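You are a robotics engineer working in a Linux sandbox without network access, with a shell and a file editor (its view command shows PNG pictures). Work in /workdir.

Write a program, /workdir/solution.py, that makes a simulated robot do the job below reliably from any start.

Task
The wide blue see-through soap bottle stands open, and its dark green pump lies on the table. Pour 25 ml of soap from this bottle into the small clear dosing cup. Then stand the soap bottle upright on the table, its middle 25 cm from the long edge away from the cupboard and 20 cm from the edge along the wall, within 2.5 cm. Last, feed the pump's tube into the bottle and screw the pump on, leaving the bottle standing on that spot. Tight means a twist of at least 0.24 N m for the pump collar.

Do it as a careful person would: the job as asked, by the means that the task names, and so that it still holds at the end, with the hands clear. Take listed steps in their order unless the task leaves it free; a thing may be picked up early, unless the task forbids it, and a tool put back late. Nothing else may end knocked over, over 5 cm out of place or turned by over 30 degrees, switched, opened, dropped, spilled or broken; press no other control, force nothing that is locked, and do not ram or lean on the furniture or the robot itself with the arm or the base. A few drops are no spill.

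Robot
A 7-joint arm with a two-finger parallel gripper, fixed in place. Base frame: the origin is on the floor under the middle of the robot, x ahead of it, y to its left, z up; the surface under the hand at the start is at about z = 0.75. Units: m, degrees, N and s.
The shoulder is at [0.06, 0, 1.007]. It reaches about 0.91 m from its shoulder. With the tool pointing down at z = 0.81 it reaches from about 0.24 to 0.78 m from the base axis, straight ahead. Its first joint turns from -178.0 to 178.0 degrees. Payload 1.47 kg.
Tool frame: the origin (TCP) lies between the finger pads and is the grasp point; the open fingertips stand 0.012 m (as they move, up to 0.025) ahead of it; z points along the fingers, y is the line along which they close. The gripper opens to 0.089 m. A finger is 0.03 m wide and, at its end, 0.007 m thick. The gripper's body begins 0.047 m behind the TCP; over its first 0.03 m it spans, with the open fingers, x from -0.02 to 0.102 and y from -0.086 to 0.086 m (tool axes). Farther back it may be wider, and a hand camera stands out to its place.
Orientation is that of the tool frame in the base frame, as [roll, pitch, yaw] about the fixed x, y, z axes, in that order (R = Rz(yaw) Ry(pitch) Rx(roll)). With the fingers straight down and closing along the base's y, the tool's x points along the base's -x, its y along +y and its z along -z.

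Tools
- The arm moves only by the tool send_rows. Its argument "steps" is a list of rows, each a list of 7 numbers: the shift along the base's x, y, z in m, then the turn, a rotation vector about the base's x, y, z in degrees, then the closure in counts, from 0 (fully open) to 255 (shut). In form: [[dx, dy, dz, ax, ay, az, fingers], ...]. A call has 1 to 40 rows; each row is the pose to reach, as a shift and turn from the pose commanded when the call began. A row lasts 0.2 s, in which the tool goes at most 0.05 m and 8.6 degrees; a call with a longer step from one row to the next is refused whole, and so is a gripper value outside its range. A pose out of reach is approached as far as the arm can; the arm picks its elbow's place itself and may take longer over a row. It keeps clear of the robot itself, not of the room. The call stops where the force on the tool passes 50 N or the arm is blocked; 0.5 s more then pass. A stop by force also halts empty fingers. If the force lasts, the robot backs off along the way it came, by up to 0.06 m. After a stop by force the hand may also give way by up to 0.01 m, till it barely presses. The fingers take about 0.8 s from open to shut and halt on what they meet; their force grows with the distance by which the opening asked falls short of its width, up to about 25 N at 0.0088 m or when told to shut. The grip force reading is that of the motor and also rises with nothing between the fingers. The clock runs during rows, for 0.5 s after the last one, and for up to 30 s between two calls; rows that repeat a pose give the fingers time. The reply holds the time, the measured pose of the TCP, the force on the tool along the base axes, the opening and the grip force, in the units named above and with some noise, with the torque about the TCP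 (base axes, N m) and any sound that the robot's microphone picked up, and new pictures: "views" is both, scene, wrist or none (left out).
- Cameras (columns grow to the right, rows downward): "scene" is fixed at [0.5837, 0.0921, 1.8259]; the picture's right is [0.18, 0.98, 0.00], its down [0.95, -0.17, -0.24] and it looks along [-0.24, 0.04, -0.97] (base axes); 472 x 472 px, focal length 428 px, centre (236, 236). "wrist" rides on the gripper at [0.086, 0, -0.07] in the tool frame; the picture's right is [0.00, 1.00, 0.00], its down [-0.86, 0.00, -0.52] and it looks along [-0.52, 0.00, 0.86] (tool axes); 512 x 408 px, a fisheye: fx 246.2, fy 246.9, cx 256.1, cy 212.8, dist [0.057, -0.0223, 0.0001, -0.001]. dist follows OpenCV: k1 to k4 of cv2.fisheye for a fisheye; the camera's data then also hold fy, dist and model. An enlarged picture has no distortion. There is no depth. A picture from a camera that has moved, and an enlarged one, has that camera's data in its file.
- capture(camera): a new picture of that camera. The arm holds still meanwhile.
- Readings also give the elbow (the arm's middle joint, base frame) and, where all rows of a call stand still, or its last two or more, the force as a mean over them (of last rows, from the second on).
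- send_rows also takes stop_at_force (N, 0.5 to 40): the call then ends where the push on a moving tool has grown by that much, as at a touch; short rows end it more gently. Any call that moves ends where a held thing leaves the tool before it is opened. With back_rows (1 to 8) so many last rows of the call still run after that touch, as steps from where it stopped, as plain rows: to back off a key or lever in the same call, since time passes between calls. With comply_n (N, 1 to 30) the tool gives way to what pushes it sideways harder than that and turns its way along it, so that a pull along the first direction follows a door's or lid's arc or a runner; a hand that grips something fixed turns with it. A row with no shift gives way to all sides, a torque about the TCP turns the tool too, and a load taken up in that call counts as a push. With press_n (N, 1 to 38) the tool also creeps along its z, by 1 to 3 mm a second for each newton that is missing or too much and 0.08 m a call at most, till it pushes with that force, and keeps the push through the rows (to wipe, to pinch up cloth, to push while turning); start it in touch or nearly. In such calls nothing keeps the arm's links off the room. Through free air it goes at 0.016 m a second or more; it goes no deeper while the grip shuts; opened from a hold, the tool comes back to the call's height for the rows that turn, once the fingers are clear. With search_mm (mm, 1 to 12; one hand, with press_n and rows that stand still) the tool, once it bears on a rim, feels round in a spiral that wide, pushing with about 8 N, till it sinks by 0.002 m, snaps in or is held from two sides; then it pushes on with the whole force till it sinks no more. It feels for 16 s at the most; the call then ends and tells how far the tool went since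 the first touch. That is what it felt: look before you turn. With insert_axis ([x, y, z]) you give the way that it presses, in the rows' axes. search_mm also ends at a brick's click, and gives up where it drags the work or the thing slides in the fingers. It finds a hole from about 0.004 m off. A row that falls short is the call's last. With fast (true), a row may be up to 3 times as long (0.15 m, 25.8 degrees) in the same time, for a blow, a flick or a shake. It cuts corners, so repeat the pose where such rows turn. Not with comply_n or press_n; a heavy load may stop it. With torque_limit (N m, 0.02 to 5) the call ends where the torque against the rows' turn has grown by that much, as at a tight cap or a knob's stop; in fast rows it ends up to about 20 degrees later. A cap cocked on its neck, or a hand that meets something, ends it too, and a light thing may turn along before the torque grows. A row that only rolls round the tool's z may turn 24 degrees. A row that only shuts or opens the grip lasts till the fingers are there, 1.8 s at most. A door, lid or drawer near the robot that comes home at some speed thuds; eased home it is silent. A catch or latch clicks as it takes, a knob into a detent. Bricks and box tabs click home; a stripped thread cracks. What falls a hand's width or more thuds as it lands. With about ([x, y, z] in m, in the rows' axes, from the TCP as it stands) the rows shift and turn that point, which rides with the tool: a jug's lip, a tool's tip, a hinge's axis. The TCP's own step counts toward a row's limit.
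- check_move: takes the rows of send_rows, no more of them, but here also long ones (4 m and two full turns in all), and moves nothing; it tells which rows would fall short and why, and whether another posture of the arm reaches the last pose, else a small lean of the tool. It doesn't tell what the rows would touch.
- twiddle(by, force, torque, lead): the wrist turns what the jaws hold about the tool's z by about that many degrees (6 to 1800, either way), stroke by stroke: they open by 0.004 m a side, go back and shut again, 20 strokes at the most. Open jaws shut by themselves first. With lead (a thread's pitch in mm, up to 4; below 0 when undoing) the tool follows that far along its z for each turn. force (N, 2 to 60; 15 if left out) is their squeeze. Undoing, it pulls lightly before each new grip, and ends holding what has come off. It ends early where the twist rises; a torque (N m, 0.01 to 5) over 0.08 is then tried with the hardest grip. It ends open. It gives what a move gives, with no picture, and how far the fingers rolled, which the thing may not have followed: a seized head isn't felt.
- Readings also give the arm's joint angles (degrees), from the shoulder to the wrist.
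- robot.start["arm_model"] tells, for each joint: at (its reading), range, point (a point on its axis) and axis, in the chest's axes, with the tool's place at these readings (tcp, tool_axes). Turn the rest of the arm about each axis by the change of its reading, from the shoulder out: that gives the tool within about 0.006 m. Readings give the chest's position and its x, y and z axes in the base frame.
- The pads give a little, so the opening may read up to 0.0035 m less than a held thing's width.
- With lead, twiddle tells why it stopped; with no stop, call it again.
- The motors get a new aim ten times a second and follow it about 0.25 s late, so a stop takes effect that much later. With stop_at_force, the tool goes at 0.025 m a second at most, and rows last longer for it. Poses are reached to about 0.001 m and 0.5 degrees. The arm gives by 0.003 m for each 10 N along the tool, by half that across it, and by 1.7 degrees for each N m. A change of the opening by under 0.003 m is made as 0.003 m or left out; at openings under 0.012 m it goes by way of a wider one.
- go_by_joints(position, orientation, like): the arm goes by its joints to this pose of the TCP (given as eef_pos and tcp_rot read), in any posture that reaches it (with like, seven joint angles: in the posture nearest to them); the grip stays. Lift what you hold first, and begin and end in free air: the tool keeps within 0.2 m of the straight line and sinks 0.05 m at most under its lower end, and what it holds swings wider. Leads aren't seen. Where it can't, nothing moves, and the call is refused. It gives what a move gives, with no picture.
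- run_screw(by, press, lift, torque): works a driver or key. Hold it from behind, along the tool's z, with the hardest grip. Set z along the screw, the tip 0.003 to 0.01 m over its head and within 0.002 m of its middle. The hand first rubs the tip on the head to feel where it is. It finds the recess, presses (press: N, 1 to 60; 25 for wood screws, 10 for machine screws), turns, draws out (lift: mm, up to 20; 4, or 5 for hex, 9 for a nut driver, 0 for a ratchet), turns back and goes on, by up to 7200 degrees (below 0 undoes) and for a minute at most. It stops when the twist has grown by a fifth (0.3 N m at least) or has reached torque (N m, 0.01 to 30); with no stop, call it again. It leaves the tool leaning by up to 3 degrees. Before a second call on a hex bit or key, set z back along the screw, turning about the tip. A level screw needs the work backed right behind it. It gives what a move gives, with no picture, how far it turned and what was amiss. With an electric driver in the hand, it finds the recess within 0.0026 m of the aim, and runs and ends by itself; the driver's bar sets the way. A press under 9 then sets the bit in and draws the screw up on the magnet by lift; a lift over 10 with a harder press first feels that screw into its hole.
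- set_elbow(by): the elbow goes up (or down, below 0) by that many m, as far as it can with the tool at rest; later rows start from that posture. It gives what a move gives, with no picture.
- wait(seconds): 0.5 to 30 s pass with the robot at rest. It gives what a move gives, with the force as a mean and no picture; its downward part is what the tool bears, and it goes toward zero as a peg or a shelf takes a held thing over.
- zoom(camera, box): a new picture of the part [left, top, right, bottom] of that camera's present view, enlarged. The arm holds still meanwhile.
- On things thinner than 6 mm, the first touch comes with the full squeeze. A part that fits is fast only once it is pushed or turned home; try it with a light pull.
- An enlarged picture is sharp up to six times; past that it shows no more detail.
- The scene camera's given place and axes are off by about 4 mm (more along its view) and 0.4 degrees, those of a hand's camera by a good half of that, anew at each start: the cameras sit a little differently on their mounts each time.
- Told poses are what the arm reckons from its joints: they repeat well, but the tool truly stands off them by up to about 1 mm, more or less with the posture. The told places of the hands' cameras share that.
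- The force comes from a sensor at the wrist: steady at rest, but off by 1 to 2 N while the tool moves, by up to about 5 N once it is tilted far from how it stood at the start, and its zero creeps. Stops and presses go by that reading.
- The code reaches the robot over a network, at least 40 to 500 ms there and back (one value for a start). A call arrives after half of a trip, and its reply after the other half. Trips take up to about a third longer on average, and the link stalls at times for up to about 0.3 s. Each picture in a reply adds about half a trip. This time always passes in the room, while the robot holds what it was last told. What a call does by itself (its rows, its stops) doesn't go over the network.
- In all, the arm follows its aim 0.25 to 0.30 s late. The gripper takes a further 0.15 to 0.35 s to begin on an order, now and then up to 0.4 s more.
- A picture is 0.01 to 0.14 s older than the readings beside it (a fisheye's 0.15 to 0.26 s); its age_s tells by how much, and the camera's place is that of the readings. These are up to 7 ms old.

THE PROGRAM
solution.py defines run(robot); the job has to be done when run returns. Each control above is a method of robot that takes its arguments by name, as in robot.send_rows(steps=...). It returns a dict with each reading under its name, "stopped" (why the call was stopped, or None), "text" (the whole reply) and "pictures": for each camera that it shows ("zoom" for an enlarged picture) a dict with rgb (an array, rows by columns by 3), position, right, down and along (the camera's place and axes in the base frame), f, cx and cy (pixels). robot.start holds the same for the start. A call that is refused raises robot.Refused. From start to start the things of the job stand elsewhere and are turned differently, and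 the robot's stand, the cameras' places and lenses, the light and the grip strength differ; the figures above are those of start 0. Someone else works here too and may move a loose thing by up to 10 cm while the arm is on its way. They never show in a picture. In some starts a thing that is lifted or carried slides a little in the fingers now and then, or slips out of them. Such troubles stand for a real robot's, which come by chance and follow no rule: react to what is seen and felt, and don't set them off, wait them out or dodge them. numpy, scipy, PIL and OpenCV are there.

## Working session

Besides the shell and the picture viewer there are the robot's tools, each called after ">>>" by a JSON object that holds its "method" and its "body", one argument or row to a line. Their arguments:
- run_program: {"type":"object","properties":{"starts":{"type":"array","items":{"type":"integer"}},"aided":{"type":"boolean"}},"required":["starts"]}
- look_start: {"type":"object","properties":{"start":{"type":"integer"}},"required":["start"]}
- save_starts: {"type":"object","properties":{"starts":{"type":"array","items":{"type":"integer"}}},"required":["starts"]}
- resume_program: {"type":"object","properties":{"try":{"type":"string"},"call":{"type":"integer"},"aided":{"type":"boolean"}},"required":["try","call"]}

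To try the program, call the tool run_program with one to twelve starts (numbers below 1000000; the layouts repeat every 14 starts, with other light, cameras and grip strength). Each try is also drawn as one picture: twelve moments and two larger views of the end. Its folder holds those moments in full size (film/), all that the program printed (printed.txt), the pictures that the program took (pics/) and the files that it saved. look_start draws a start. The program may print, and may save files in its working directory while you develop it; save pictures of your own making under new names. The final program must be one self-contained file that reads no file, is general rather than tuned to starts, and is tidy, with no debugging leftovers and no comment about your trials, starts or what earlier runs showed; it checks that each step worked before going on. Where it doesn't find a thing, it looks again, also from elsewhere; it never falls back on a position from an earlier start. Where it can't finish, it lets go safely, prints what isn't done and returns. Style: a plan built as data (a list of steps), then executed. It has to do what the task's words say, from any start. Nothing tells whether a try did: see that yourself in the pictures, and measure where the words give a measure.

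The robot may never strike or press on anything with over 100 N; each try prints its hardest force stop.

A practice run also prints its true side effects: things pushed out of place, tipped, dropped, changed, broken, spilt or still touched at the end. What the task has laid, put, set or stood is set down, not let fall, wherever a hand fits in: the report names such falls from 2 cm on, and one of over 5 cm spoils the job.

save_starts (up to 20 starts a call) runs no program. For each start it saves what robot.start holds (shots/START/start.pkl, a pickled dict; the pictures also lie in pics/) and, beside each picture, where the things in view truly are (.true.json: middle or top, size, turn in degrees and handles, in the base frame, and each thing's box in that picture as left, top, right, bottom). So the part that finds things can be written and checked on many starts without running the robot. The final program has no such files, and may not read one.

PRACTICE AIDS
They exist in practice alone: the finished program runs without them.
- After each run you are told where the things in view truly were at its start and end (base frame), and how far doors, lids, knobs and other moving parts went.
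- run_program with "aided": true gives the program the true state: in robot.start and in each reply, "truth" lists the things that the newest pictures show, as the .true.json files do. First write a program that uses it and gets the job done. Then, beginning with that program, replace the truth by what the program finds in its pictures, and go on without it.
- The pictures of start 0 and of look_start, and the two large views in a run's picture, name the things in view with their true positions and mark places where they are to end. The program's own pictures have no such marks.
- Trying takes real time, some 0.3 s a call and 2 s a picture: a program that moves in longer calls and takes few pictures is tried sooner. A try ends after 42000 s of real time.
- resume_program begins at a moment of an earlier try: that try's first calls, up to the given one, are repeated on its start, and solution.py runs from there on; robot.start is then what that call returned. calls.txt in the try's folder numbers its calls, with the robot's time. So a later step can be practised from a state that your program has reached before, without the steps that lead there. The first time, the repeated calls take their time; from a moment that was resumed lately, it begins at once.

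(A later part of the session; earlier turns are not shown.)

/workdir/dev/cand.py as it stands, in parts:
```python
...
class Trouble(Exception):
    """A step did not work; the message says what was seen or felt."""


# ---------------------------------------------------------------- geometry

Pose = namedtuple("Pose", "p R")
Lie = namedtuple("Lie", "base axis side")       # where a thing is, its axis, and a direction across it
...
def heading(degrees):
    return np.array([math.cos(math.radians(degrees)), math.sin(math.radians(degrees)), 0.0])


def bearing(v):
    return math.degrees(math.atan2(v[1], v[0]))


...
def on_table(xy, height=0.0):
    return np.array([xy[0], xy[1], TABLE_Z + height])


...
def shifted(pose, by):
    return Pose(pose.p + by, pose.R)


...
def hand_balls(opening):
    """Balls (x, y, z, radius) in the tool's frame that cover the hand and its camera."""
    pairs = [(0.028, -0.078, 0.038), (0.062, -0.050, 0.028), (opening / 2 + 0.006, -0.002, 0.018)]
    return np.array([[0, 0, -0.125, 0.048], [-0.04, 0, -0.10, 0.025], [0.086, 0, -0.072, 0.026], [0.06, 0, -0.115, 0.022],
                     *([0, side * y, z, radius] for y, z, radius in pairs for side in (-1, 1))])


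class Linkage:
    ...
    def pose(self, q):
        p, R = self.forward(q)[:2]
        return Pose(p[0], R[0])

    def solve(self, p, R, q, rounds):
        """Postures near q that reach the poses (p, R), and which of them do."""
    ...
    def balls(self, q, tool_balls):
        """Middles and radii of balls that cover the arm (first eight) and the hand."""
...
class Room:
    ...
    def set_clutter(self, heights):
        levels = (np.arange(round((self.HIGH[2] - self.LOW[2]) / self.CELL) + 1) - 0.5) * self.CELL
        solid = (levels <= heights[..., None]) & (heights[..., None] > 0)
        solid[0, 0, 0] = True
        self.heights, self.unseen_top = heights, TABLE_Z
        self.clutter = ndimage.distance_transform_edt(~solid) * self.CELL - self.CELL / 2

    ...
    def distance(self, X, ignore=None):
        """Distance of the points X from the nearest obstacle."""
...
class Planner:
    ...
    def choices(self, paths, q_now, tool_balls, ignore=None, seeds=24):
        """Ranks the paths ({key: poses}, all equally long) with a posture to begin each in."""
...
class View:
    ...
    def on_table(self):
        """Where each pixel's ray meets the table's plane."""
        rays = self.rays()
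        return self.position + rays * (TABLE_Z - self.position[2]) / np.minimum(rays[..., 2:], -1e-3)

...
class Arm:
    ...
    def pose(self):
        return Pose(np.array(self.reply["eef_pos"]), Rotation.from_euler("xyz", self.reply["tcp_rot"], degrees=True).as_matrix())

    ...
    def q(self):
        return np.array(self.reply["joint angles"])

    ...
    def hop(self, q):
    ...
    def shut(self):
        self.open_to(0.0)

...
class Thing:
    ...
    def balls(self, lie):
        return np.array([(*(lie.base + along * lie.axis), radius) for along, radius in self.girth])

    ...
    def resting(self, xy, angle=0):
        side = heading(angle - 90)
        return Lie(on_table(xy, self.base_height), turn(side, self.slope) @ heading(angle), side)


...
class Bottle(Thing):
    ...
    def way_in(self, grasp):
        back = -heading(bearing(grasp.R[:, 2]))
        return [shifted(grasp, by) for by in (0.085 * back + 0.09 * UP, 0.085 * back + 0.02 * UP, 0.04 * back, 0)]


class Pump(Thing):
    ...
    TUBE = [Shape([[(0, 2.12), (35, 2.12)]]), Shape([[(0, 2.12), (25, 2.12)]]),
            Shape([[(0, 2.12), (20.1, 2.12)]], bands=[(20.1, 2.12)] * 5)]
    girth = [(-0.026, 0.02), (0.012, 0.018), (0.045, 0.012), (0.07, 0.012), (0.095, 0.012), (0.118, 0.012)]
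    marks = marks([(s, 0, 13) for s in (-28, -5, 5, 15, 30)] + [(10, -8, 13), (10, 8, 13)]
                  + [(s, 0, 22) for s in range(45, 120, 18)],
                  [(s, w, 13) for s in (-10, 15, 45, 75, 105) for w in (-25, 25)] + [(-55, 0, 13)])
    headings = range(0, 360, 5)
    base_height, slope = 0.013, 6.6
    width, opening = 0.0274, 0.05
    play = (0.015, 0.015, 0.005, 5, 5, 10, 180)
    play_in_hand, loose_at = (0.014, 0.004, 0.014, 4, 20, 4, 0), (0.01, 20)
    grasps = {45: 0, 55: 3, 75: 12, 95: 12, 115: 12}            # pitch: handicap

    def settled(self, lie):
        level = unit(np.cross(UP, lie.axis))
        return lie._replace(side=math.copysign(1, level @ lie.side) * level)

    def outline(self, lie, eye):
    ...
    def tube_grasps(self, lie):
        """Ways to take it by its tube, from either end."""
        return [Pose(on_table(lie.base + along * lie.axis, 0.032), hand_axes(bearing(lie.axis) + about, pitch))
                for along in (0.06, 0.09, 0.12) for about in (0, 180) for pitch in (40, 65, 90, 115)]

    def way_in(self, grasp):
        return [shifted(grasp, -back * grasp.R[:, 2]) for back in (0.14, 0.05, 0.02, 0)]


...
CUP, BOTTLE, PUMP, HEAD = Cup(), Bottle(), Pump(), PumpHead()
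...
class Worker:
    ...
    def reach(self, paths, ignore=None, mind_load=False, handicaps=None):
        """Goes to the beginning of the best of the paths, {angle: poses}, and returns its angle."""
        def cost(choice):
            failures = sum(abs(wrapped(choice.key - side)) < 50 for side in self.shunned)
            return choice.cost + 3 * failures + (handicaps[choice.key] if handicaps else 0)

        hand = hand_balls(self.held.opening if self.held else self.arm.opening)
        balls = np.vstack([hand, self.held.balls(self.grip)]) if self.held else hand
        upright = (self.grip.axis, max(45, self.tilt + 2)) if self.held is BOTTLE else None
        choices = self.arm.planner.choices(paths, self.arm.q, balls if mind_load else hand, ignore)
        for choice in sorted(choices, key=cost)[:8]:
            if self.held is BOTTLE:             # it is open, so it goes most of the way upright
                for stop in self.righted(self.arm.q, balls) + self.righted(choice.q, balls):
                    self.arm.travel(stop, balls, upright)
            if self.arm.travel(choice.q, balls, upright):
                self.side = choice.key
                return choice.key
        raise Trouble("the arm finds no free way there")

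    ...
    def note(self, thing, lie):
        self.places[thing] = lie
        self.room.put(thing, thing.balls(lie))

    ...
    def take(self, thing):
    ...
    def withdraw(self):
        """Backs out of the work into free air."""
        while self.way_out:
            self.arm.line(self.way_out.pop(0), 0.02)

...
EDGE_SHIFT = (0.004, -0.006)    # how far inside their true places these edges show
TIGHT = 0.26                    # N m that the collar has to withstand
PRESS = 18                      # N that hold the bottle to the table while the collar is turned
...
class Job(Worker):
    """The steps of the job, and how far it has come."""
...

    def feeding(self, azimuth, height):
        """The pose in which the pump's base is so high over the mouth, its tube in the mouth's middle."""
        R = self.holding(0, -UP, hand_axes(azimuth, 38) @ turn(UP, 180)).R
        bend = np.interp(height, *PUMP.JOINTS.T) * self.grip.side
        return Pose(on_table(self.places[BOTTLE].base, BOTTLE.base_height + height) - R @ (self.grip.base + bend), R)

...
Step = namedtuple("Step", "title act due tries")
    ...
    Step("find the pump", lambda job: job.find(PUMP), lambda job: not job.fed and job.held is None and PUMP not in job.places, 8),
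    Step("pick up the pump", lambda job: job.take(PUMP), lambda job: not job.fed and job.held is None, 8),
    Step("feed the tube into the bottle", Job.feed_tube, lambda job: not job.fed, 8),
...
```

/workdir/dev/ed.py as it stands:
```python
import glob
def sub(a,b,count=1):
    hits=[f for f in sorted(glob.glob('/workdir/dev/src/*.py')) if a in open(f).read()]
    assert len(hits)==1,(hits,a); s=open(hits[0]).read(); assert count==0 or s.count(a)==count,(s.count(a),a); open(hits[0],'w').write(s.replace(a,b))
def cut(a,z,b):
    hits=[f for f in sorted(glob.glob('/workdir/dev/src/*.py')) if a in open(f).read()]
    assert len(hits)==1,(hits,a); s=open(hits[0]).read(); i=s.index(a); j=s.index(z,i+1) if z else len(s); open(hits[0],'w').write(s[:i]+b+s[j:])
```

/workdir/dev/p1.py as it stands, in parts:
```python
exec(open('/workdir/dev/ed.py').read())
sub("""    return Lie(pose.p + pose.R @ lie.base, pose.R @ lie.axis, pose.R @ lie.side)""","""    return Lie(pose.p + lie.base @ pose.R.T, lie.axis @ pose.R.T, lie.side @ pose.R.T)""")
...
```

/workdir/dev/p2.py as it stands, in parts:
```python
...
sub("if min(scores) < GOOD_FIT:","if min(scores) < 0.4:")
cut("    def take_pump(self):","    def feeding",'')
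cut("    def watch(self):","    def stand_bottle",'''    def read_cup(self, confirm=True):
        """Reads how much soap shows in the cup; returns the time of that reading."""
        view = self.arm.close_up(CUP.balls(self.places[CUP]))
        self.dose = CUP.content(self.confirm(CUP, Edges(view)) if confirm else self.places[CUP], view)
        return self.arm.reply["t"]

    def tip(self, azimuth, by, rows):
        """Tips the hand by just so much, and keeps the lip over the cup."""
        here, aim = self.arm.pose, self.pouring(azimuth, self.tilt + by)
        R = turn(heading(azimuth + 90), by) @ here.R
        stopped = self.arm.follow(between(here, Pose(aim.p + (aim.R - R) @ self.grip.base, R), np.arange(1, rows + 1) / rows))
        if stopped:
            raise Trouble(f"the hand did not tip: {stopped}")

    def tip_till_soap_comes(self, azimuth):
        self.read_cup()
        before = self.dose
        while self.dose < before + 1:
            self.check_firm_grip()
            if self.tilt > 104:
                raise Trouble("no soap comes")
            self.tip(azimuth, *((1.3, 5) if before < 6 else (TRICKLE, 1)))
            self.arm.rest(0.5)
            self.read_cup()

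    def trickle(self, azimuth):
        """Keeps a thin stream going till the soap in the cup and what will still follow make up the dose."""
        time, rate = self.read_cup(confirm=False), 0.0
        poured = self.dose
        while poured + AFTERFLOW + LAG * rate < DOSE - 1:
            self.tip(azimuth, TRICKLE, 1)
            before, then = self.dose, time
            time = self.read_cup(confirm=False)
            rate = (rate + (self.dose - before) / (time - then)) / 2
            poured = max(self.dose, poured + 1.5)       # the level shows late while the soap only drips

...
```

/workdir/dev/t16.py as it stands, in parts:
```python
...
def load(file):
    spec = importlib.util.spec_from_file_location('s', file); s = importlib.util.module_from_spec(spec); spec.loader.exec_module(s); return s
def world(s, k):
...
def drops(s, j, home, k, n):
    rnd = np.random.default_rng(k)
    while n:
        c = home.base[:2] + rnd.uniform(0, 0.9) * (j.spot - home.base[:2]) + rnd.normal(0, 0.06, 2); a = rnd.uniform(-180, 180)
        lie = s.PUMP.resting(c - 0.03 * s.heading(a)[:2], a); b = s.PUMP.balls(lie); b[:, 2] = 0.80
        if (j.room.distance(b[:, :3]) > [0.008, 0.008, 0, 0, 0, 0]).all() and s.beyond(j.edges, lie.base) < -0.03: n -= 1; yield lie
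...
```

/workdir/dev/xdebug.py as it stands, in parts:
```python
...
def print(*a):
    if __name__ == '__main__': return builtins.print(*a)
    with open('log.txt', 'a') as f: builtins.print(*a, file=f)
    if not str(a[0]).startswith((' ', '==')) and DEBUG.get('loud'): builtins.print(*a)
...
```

```bash
cd /workdir; python3 - <<'E'
exec(open('/workdir/dev/ed.py').read())
sub('''    """A step did not work; the message says what was seen or felt."""
''', '''    """A step did not work; the message says what was seen or felt."""


class Blocked(Trouble):
    """There is no room for the arm."""
''')
sub('raise Trouble("the arm finds no free way there")', 'raise Blocked("the arm finds no free way there")')
sub('''    def feeding(self, azimuth, height):''', '''    def take_pump(self):
        try:
            self.take(PUMP)
        except Blocked:
            print("there is no room for the hand at the pump's collar")
            self.drag_pump()

    def ways_into_open(self, lie):
        """Shifts of the lying pump that brush nothing, those first that leave the most room about its collar."""
        shifts = np.array([far * heading(a) for far in (0.04, 0.08, 0.12) for a in range(0, 360, 15)])
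        outline = np.array([on_table(ball, 0.035) for ball in PUMP.balls(lie)])
        gaps = self.room.distance(outline + np.linspace(0, 1, 9)[:, None, None, None] * shifts[:, None], PUMP)
        shifts = shifts[(gaps > gaps[0] - 0.002).all(axis=(0, 2))]
        collars = on_table(lie.base, 0.14) + shifts
        room = self.room.distance(collars, PUMP) - 0.25 * np.linalg.norm(collars[:, :2] - MIDDLE, axis=1)
        return shifts[np.argsort(-room)]

    def drag_pump(self):
        """Draws the pump over the table by its tube."""
        lie = self.places[PUMP]
        drags = [(grasp, shift) for shift in self.ways_into_open(lie)[:12:4] for grasp in PUMP.tube_grasps(lie)]
        if not drags:
            raise Trouble("the pump cannot be drawn out either")
        self.arm.open_to(PUMP.tube_opening)
        grasp, shift = drags[self.reach({i: [*PUMP.way_in(grasp), shifted(grasp, shift / 2), shifted(grasp, shift)]
                                         for i, (grasp, shift) in enumerate(drags)}, ignore=PUMP)]
        self.way_out = [self.arm.pose]
        if self.arm.line(grasp, 0.01, stop_at_force=4):
            raise Trouble("the fingers met something on their way to the tube")
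        self.arm.shut()
        self.arm.line(shifted(grasp, shift), 0.01, stop_at_force=6)
        self.arm.open_to(PUMP.tube_opening)
        self.note(PUMP, PUMP.resting(lie.base + self.arm.pose.p - grasp.p, bearing(lie.axis))._replace(side=lie.side))
        self.way_out = PUMP.way_in(self.arm.pose)[:1]

    def feeding(self, azimuth, height):''')
sub("    width, opening = 0.0274, 0.05\n", "    width, opening, tube_opening = 0.0274, 0.05, 0.024\n")
sub('''TIGHT = 0.26 ''', '''MIDDLE = (0.52, 0.15)           # of the part of the table that the arm reaches well
TIGHT = 0.26 ''')
sub('''Step("pick up the pump", lambda job: job.take(PUMP), lambda job: not job.fed and job.held is None, 8)''', '''Step("pick up the pump", Job.take_pump, lambda job: not job.fed and job.held is None, 10)''')
E
cat dev/src/[a-f]*_*.py > dev/cand.py; cat > dev/t18.py <<'E'
from t16 import *
import builtins
def one(a):
    file, k = a; s = load(file); s.print = lambda *a: None; j, home = world(s, k); out = []
    def line(goal, *a, **kw):
        j.arm.hop(j.arm.linkage.solve(goal.p, goal.R, j.arm.q[None], 40)[0][0])
    def open_to(w): j.arm.reply = dict(j.arm.reply, grip_width=w)
    j.arm.line, j.arm.open_to = line, open_to; open_to(0.05)
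    def can(lie):
        return bool(j.arm.planner.choices({p: s.PUMP.way_in(s.PUMP.grasp(lie, p)) for p in s.PUMP.grasps}, j.arm.q, s.hand_balls(0.05), s.PUMP))
    heights, start = j.room.heights.copy(), j.arm.reply
    for lie in [l for l in drops(s, j, home, k, 60) if not can(l)]:
        j.room.set_clutter(heights.copy()); j.note(s.PUMP, lie); j.arm.reply = start; r = 'never'
        for n in range(1, 6):
            try: j.drag_pump(); j.withdraw()
            except s.Trouble as t: r = str(t)[:20]; continue
            if can(j.places[s.PUMP]): r = n; break
            r = 'never'
        out.append((k, r))
    return out
if __name__ == '__main__':
    rows = sum(Pool(2).map(one, [(sys.argv[1], k) for k in range(14)], 1), [])
    print(Counter(r[1] for r in rows))
E
cd dev; time timeout 570 python3 t18.py /workdir/dev/cand.py
```

```text
Counter({1: 79, 'the arm finds no fre': 28, 2: 6, 'the pump cannot be d': 3, 3: 2})
real	2m2.127s
user	3m45.769s
sys	0m1.417s
```

```bash
cd /workdir && ls && ls dev | head -80 && cmp solution.py dev/final_086.py && echo same && wc -l solution.py dev/cand.py && cat dev/mk.sh
```

```text
dev
pics
runs
shots
solution.py
start0
base.py
cand.py
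e1.py
e2.py
e3.py
e4.py
e5.py
e6.py
e7.py
e8.py
ed.py
ends.png
exp_common.py
final_060.py
final_072.py
final_077.py
final_082.py
final_085.py
final_086.py
levels_077.pkl
levels_maps.pkl
lib.py
m120.png
m123.png
m138.png
mk.sh
mont.py
p1.py
p2.py
p3.py
p4.py
p5.py
p6.py
p7.py
p8.py
sheet.py
sheet_s0.png
sheet_s1.png
sheet_w0.png
sheet_w1.png
short.sh
src
src_045
src_057
src_060
src_072
src_077
src_082
src_085
src_086
src_old
st.py
sum.sh
t.png
t1.py
t10.py
t11.py
t12.py
t13.py
t14.py
t15.py
t16.py
t17.py
t18.py
t2.py
t3.py
t4.py
t5.py
t6.py
t7.py
t8.py
t9.py
v1.py
v10.py
v11.py
v12.py
v13.py
v14.py
v15.py
v16.py
same
  1443 solution.py
  1488 dev/cand.py
  2931 total
#!/bin/bash
# dev/mk.sh "DEBUG dict" [experiment file] ; dev/mk.sh final
cd /workdir; cat dev/src/[a-f]*_*.py > solution.py
[ "$1" = final ] && exit
{ echo; echo "DEBUG = $1"; cat dev/xdebug.py $2; } >> solution.py
```

```bash
cd /workdir && diff dev/final_086.py dev/cand.py
```

```text
21a22,25
> class Blocked(Trouble):
>     """There is no room for the arm."""
> 
> 
750c754
<     width, opening = 0.0274, 0.05
---
>     width, opening, tube_opening = 0.0274, 0.05, 0.024
766a771,775
>     def tube_grasps(self, lie):
>         """Ways to take it by its tube, from either end."""
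>         return [Pose(on_table(lie.base + along * lie.axis, 0.032), hand_axes(bearing(lie.axis) + about, pitch))
>                 for along in (0.06, 0.09, 0.12) for about in (0, 180) for pitch in (40, 65, 90, 115)]
> 
846c855
<         raise Trouble("the arm finds no free way there")
---
>         raise Blocked("the arm finds no free way there")
1044a1054
> MIDDLE = (0.52, 0.15)           # of the part of the table that the arm reaches well
1201a1212,1246
>     def take_pump(self):
>         try:
>             self.take(PUMP)
>         except Blocked:
>             print("there is no room for the hand at the pump's collar")
>             self.drag_pump()
> 
>     def ways_into_open(self, lie):
>         """Shifts of the lying pump that brush nothing, those first that leave the most room about its collar."""
>         shifts = np.array([far * heading(a) for far in (0.04, 0.08, 0.12) for a in range(0, 360, 15)])
>         outline = np.array([on_table(ball, 0.035) for ball in PUMP.balls(lie)])
>         gaps = self.room.distance(outline + np.linspace(0, 1, 9)[:, None, None, None] * shifts[:, None], PUMP)
>         shifts = shifts[(gaps > gaps[0] - 0.002).all(axis=(0, 2))]
>         collars = on_table(lie.base, 0.14) + shifts
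>         room = self.room.distance(collars, PUMP) - 0.25 * np.linalg.norm(collars[:, :2] - MIDDLE, axis=1)
>         return shifts[np.argsort(-room)]
> 
>     def drag_pump(self):
>         """Draws the pump over the table by its tube."""
>         lie = self.places[PUMP]
>         drags = [(grasp, shift) for shift in self.ways_into_open(lie)[:12:4] for grasp in PUMP.tube_grasps(lie)]
>         if not drags:
>             raise Trouble("the pump cannot be drawn out either")
>         self.arm.open_to(PUMP.tube_opening)
>         grasp, shift = drags[self.reach({i: [*PUMP.way_in(grasp), shifted(grasp, shift / 2), shifted(grasp, shift)]
>                                          for i, (grasp, shift) in enumerate(drags)}, ignore=PUMP)]
>         self.way_out = [self.arm.pose]
>         if self.arm.line(grasp, 0.01, stop_at_force=4):
>             raise Trouble("the fingers met something on their way to the tube")
>         self.arm.shut()
>         self.arm.line(shifted(grasp, shift), 0.01, stop_at_force=6)
>         self.arm.open_to(PUMP.tube_opening)
>         self.note(PUMP, PUMP.resting(lie.base + self.arm.pose.p - grasp.p, bearing(lie.axis))._replace(side=lie.side))
>         self.way_out = PUMP.way_in(self.arm.pose)[:1]
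> 
1395c1440
<     Step("pick up the pump", lambda job: job.take(PUMP), lambda job: not job.fed and job.held is None, 8),
---
>     Step("pick up the pump", Job.take_pump, lambda job: not job.fed and job.held is None, 10),
```

```bash
cd /workdir && cat dev/src/e1_hand.py dev/src/e2_job.py dev/src/f_plan.py | head -420
```

```text
# ---------------------------------------------------------------- finding and handling things

# Places (x, y) of the hand, with its azimuth and pitch, from which all of the table shows.
LOOKOUTS = [(0.29, 0.38, 180, 90), (0.29, 0.10, 180, 90), (0.29, -0.20, 180, 90),
            (0.40, -0.25, 0, 60), (0.42, 0.08, 0, 60), (0.40, 0.38, 0, 60),
            (0.62, 0.38, 0, 60), (0.70, 0.10, 0, 60), (0.66, -0.20, 0, 60)]


class Worker:
    """Keeps track of the things on the table and in the hand, and moves among them."""

    def __init__(self, robot):
        self.room = Room()
        self.arm = Arm(robot, self.room)
        self.survey = self.edges = None
        self.surveys = 0
        self.places = {}                # thing: how it rests
        self.missing = {}               # thing: where it was last
        self.held = self.grip = None    # the thing in the hand, and how it lies in the tool's frame
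        self.first_places = {}          # thing: how it rested when it was first picked up
        self.way_out = []               # poses that lead from the work back to free air
        self.side = 0                   # the side last worked from
        self.shunned = []               # the sides from which the present step has failed

    @property
    def tilt(self):
        return angle_between(self.arm.pose.R @ self.grip.axis, UP)

    @property
    def loose(self):
        return self.held is not None and self.held.is_loose(self.grip)

    def reach(self, paths, ignore=None, mind_load=False, handicaps=None):
        """Goes to the beginning of the best of the paths, {angle: poses}, and returns its angle."""
        def cost(choice):
            failures = sum(abs(wrapped(choice.key - side)) < 50 for side in self.shunned)
            return choice.cost + 3 * failures + (handicaps[choice.key] if handicaps else 0)

        hand = hand_balls(self.held.opening if self.held else self.arm.opening)
        balls = np.vstack([hand, self.held.balls(self.grip)]) if self.held else hand
        upright = (self.grip.axis, max(45, self.tilt + 2)) if self.held is BOTTLE else None
        choices = self.arm.planner.choices(paths, self.arm.q, balls if mind_load else hand, ignore)
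        for choice in sorted(choices, key=cost)[:8]:
            if self.held is BOTTLE:             # it is open, so it goes most of the way upright
                for stop in self.righted(self.arm.q, balls) + self.righted(choice.q, balls):
                    self.arm.travel(stop, balls, upright)
            if self.arm.travel(choice.q, balls, upright):
                self.side = choice.key
                return choice.key
        raise Blocked("the arm finds no free way there")

    def righted(self, q, balls):
        """A list with the nearest free posture, if there is one, that rights the bottle where it is tilted in the posture q."""
        linkage = self.arm.linkage
        pose = linkage.pose(q)
        lie = in_room(self.grip, pose)
        if angle_between(lie.axis, UP) < 15:
            return []
        mouth = lie.base + BOTTLE.base_height * (UP - lie.axis)
        level = self.holding(mouth, UP, pose.R).R
        p, R = map(np.array, zip(*(self.holding(mouth, UP, turn(UP, a) @ level) for a in range(-45, 46, 15))))
        near, good = linkage.solve(p, R, np.tile(q, (len(p), 1)), 20)
        good &= (linkage.slack(near) > 4) & (self.arm.planner.clearance(near, balls) > 0.02)
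        return sorted(near[good], key=lambda other: np.linalg.norm(other - q))[:1]

    def look_at(self, point, distance, avoid=(), pitch=68):
        """Aims the hand's camera at a point from a side not yet used, and returns that side."""
        sight = self.arm.mount.p + distance * unit([-0.28, 0, 0.96])
        axes = {a: hand_axes(a, pitch) for a in range(-180, 180, 30) if all(abs(wrapped(a - used)) >= 60 for used in avoid)}
        return self.reach({a: [Pose(point - R @ sight, R)] for a, R in axes.items()}, mind_load=True)

    def look_out(self, x, y, azimuth, pitch):
        """A picture from about that lookout, a little elsewhere with each new survey."""
        aside = 0.025 * heading(110 * self.surveys) * (self.surveys > 1)
        self.reach({lean: [Pose(on_table((x, y), 0.39) + aside, hand_axes(azimuth + lean, pitch))] for lean in (-10, 0, 10)})
        return self.arm.picture()

    def survey_table(self):
        self.surveys += 1
        views = []
        for lookout in LOOKOUTS:
            views.append(self.look_out(*lookout))
            if lookout in LOOKOUTS[0:3:2]:
                views.append(self.arm.overview())
        self.survey = Survey(views, self.edges)
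        self.edges, self.missing, self.room.things = self.survey.edges, {}, {}
        self.room.wall = self.edges[1]
        self.room.set_clutter(np.minimum(self.survey.heights(), self.room.heights))
        for thing, lie in self.places.items():
            self.note(thing, lie)

    def search_about(self, point):
        """A survey of the table round a point, seen from two sides and from above."""
        sides, views = [], []
        for _ in range(2):
            sides.append(self.look_at(on_table(point), 0.42, sides))
            views += [self.arm.picture(), self.arm.overview()]
        return Survey(views, self.edges, hand_full=self.held is not None)

    def find(self, thing):
        last = self.missing.pop(thing, None)
        survey = self.survey if last is None else self.search_about(last)
        for guess in survey.candidates(thing, last):
            try:
                self.look_at(thing.balls(guess)[:, :3].mean(axis=0), 0.3)
            except Trouble:
                continue
            lie = self.sight(thing, guess)
            if lie is not None:
                return self.note(thing, lie)
        self.survey = None
        raise Trouble(f"the {thing.name} is nowhere to be seen")

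    def sight(self, thing, guess, edges=None):
        """How a thing lies near a guess, by a close look, or None if it is not there."""
        edges = edges or Edges(self.arm.close_up(thing.balls(guess)))
        if thing is self.held:
            for play in (thing.play_in_hand, thing.FINE_PLAY):
                lie, score = edges.find(thing, guess, play, self.arm.pose)
                guess = lie._replace(side=guess.side)
        else:
            lie, score = edges.find(thing, guess, thing.play)
            guess = thing.settled(lie)
        return guess if score > thing.good_fit else None

    def note(self, thing, lie):
        self.places[thing] = lie
        self.room.put(thing, thing.balls(lie))

    def forget(self, thing):
        self.places.pop(thing, None)
        self.room.things.pop(thing, None)

    def miss(self, thing, point):
        """Notes that a thing is somewhere about a point, and keeps the arm off all that part of the table."""
        self.forget(thing)
        self.missing[thing] = point
        self.room.things[thing] = np.array([[*on_table(point, thing.base_height - 0.08), 0.15]])

    def confirm(self, thing, edges=None):
        """Looks whether a thing still rests where it did, and returns its exact lie."""
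        lie = self.sight(thing, self.places[thing], edges)
        if lie is None:
            self.miss(thing, self.places[thing].base)
            raise Trouble(f"the {thing.name} is not where it was")
        self.note(thing, lie)
        return lie

    def check_grip(self):
        """Looks how the held thing lies in the fingers, for it may have slid."""
        lie = self.sight(self.held, in_room(self.grip, self.arm.pose))
        if lie is None or not self.still_held():
            raise Trouble(f"the {self.held.name} does not show in the fingers")
        self.grip = in_tool(lie, self.arm.pose)

    def check_firm_grip(self):
        self.check_grip()
        if self.loose:
            raise Trouble(f"the {self.held.name} has slid in the fingers")

    def holding(self, base, axis, R):
        """The pose, with axes near R, that brings the held thing's base and axis there."""
        R = turn_onto(R @ self.grip.axis, axis) @ R
        return Pose(base - R @ self.grip.base, R)

    def take(self, thing):
        def path(angle):
            return thing.way_in(thing.grasp(self.places[thing], angle))

        self.arm.open_to(thing.opening)
        angle = self.reach({angle: path(angle) for angle in thing.grasps}, ignore=thing, handicaps=thing.grasps)
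        for stage in (1, 2, 3):
            if stage < 3:
                self.confirm(thing)
            self.way_out = path(angle)[stage - 1::-1]
            self.arm.move(path(angle)[stage], 0.015)
        lie = self.confirm(thing)
        if np.linalg.norm(path(angle)[-1].p - self.arm.pose.p) > 0.007:
            raise Trouble(f"the {thing.name} is not between the fingers")
        self.arm.shut()
        if abs(self.arm.opening - thing.width) > 0.004:
            self.arm.open_to(thing.opening)
            raise Trouble(f"the fingers did not shut on the {thing.name} as they should")
        self.held, self.grip = thing, in_tool(lie, self.arm.pose)
        self.first_places.setdefault(thing, thing.resting(lie.base, bearing(lie.axis)))
        self.forget(thing)
        self.way_out = []
        self.arm.move(shifted(self.arm.pose, 0.07 * UP), 0.015)
        self.check_grip()

    def lower(self, pose, force=3.5):
        """Goes down toward a pose, and a little past it, till something bears; returns how far above it."""
        for _ in range(3):
            before = self.arm.pose.p[2]
            self.arm.line(shifted(pose, -0.012 * UP), 0.01, stop_at_force=force)
            above = self.arm.pose.p[2] - pose.p[2]
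            if above < 0.004 or before - self.arm.pose.p[2] < 0.002 or not self.still_held():
                break
        return above

    def set_down(self, lie, by_touch=False):
        """Sets the held thing down to rest as `lie`, and lets go; `by_touch` if it does not show in the fingers."""
        def path(angle):
            down = self.holding(lie.base, lie.axis, thing.grasp(lie, angle).R)
            return [shifted(down, 0.07 * UP), *thing.way_in(down)[::-1]]

        thing = self.held
        angle = self.reach({angle: path(angle) for angle in thing.grasps})
        if not by_touch:
            self.check_grip()
        above, down = path(angle)[:2]
        self.way_out = [above]
        self.arm.move(shifted(down, 0.045 * UP))
        if not -0.011 < self.lower(down) < (0.045 if by_touch else 0.012):
            raise Trouble(f"the {thing.name} did not meet the table where it should")
        self.let_go(thing.opening)
        self.note(thing, lie)
        self.way_out = thing.way_in(self.arm.pose)[-2::-1]
        self.withdraw()
        self.confirm(thing)

    def let_go(self, opening):
        self.arm.open_to(opening)
        self.held = self.grip = None

    def still_held(self):
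        return self.held is None or self.arm.opening > self.held.width - 0.006

    def withdraw(self):
        """Backs out of the work into free air."""
        while self.way_out:
            self.arm.line(self.way_out.pop(0), 0.02)

    def recover(self):
        """After trouble: notices a thing that has left the fingers, and backs out."""
        self.arm.rest(1.0)
        if not self.still_held():
            print(f"the {self.held.name} slipped out of the fingers")
            self.miss(self.held, in_room(self.grip, self.arm.pose).base)
            self.let_go(WIDEST)
        self.withdraw()


# ---------------------------------------------------------------- the job

DOSE, FIRST_DROPS = 25.0, 0.8   # ml
SPOT = (0.25, 0.20)             # from the table's near edge and from its edge at the wall
EDGE_SHIFT = (0.004, -0.006)    # how far inside their true places these edges show
MIDDLE = (0.52, 0.15)           # of the part of the table that the arm reaches well
TIGHT = 0.26                    # N m that the collar has to withstand
PRESS = 18                      # N that hold the bottle to the table while the collar is turned
JERKS = (23, np.repeat(range(9, 118, 9), 3))        # ways to twist harder: the press, and the hand's angle in each row
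SPIN = (36, range(23, 116, 23))
STEADY = (36, range(8, 121, 8))
TUGS = [JERKS, SPIN, SPIN, JERKS, SPIN, SPIN, SPIN]
FEED_HEIGHTS = (0.138, 0.10, 0.055, 0.031, HEAD.RESTING)        # of the pump's base over the mouth
TRICKLE = 0.45                  # degrees from one look to the next while the soap runs
AFTERFLOW = (0.0, 1.5), (1.0, 3.6)      # ml a second in the stream, and the ml that follow when the bottle is tipped back
DIP = np.array([1, 2, 3, 3, 3, 3, 3, 3, 3, 2, 1, 0]) / 3        # a short dip of the bottle, row by row


class Job(Worker):
    """The steps of the job, and how far it has come."""

    def __init__(self, robot):
        super().__init__(robot)
        self.spot = None
        self.dose = self.dose_at_most = 0.0
        self.dry_tilt = 77.0
        self.camera_checked = self.fed = self.screwed = self.tight = False
        self.seat = None                        # how high the pump was seen to sit over the mouth
        self.turned = 0.0                       # how far its collar has been turned
        self.tugs = 0                           # how many of the tugs it has had

    @property
    def dosed(self):
        return self.dose_at_most > DOSE - 2

    @property
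    def jammed(self):
        """Whether the collar has become stiff while the pump still sits high."""
        return self.screwed and self.seat is not None and self.seat > HEAD.RESTING - (0.0022 if self.turned < 360 else 0.001)

    def on_spot(self, within):
        return BOTTLE in self.places and np.linalg.norm(self.places[BOTTLE].base[:2] - self.spot) < within

    def free_hand(self, by_touch=False):
        if self.held:
            done_with = self.held is BOTTLE and self.dosed
            self.set_down(BOTTLE.resting(self.spot) if done_with else self.first_places[self.held], by_touch)

    def look_over_table(self):
        self.free_hand()
        self.survey_table()

    def check_camera(self):
        """Sees the cup from three sides: what does not agree is the error in the camera's told place."""
        sides, rows, seen = [], [], []
        for _ in range(3):
            sides.append(self.look_at(self.places[CUP].base + 0.024 * UP, 0.26, sides))
            seen.append(self.confirm(CUP).base - TABLE_Z * UP)
            rows.append(np.hstack([np.eye(3)[:, :2], self.arm.pose.R]))
        solution, squares = np.linalg.lstsq(np.vstack(rows), np.ravel(seen), rcond=None)[:2]
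        if squares[0] > 0.004 ** 2:
            raise Trouble("the views of the cup do not agree")
        self.arm.camera_error += solution[2:]
        self.note(CUP, CUP.resting(solution[:2]))
        self.camera_checked = True

    def measure_spot(self):
        def spot(edges):
            return np.linalg.solve([normal for normal, _ in edges], [offset for _, offset in edges] + np.subtract(EDGE_SHIFT, SPOT))

        picture = Edges(self.look_out(*LOOKOUTS[0]))
        edges, scores = zip(*(picture.table_edge(edge, spot(self.edges)) for edge in self.edges))
        if min(scores) < 0.4:
            self.survey = self.edges = None
            raise Trouble("the table's edges do not show clearly")
        self.edges, self.spot = edges, spot(edges)

    def take_bottle(self):
        self.free_hand()
        self.take(BOTTLE)

    def pouring(self, azimuth, tilt):
        """The pose in which the tilted bottle's lip is over the cup, and its foot clear of the table."""
        ahead, cos, sin = heading(azimuth), math.cos(math.radians(tilt)), math.sin(math.radians(tilt))
        height = max(0.076, 0.035 + 0.134 * cos + 0.0225 * sin) + 0.002 * max(0, 60 - tilt)
        cup = self.places[CUP].base
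        easier = 0.008 * max(0, 70 - tilt) * (0.5 * heading(bearing(cup)) - cup)     # toward the middle of the arm's reach
        lip = on_table(cup + 0.002 * ahead + easier, height)
        return self.holding(lip + 0.01 * (sin * UP - cos * ahead), cos * UP + sin * ahead, hand_axes(azimuth, BOTTLE.PITCH + tilt))

    def read_cup(self, confirm=True):
        """Reads how much soap shows in the cup; returns the time of that reading."""
        view = self.arm.close_up(CUP.balls(self.places[CUP]))
        self.dose, self.dose_at_most = CUP.content(self.confirm(CUP, Edges(view)) if confirm else self.places[CUP], view)
        return self.arm.reply["t"]

    def tip(self, azimuth, by, shares):
        """Tips the hand by these shares of an angle, a row for each, and keeps the lip over the cup."""
        if self.tilt + by > 106:
            raise Trouble("no soap comes")
        here, aim = self.arm.pose, self.pouring(azimuth, self.tilt + by)
        R = turn(heading(azimuth + 90), by) @ here.R
        stopped = self.arm.follow(between(here, Pose(aim.p + (aim.R - R) @ self.grip.base, R), shares))
        if stopped:
            raise Trouble(f"the hand did not tip: {stopped}")

    def tip_till_soap_comes(self, azimuth):
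        while self.dose < FIRST_DROPS:
            self.check_firm_grip()
            self.tip(azimuth, 1.3, np.linspace(0.2, 1, 5))
            self.arm.rest(0.5)
            self.read_cup()
        self.dry_tilt = self.tilt - 4

    def trickle(self, azimuth):
        """Keeps a thin stream going, and ends it when the soap in the cup and what will still follow make up the dose."""
        time, rate = self.read_cup(confirm=False), 0.0
        poured = self.dose
        while (lack := DOSE - poured - np.interp(rate, *AFTERFLOW)) > 2.2:
            self.tip(azimuth, TRICKLE, np.ones(1))
            before, then = self.dose, time
            time = self.read_cup(confirm=False)
            rate = (rate + (self.dose - before) / (time - then)) / 2
            poured = max(self.dose, poured + 1.4)       # the level shows late while the soap only drips
        delay = round(max(lack, 0) / max(rate, 1.5) / ROW_TIME)
        self.tip(azimuth, -10, np.r_[np.zeros(delay), 1, 2, 3] / 3)
        self.arm.rest(3.0)
        self.read_cup()

    def top_up(self, azimuth):
        """Adds what is lacking by short dips, each a little deeper, and reads the cup only when nothing runs."""
        resting, deepest = self.tilt, self.dry_tilt + 4
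        while self.dose_at_most < DOSE - 1:
            self.check_firm_grip()
            if abs(self.tilt - resting) > 2.5:          # the bottle has slid; less than that is the look's own scatter
                resting = self.tilt
            self.tip(azimuth, deepest - resting, DIP)
            self.arm.rest(3.0)
            self.read_cup()
            deepest += TRICKLE

    def pour(self):
        azimuth = self.reach({a: [self.pouring(a, tilt) for tilt in (40, 55, 70, 85, 100)] for a in range(-180, 180, 15)},
                             ignore=CUP, mind_load=True)
        for tilt in (55, 70, self.dry_tilt):
            self.confirm(CUP)
            self.check_firm_grip()
            self.way_out.insert(0, self.arm.pose)
            self.arm.move(self.pouring(azimuth, tilt), 0.015)
        self.read_cup()
        if self.dose < FIRST_DROPS:
            self.tip_till_soap_comes(azimuth)
            self.trickle(azimuth)
        self.top_up(azimuth)
        self.arm.move(self.way_out.pop(0), 0.015)
        self.arm.rest(2.0)
        self.read_cup()
        if not self.dosed:
            raise Trouble(f"only {self.dose:.1f} ml are in the cup")

    def stand_bottle(self):
        self.set_down(BOTTLE.resting(self.spot))

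    def take_pump(self):
        try:
            self.take(PUMP)
        except Blocked:
            print("there is no room for the hand at the pump's collar")
            self.drag_pump()

    def ways_into_open(self, lie):
        """Shifts of the lying pump that brush nothing, those first that leave the most room about its collar."""
        shifts = np.array([far * heading(a) for far in (0.04, 0.08, 0.12) for a in range(0, 360, 15)])
        outline = np.array([on_table(ball, 0.035) for ball in PUMP.balls(lie)])
        gaps = self.room.distance(outline + np.linspace(0, 1, 9)[:, None, None, None] * shifts[:, None], PUMP)
```

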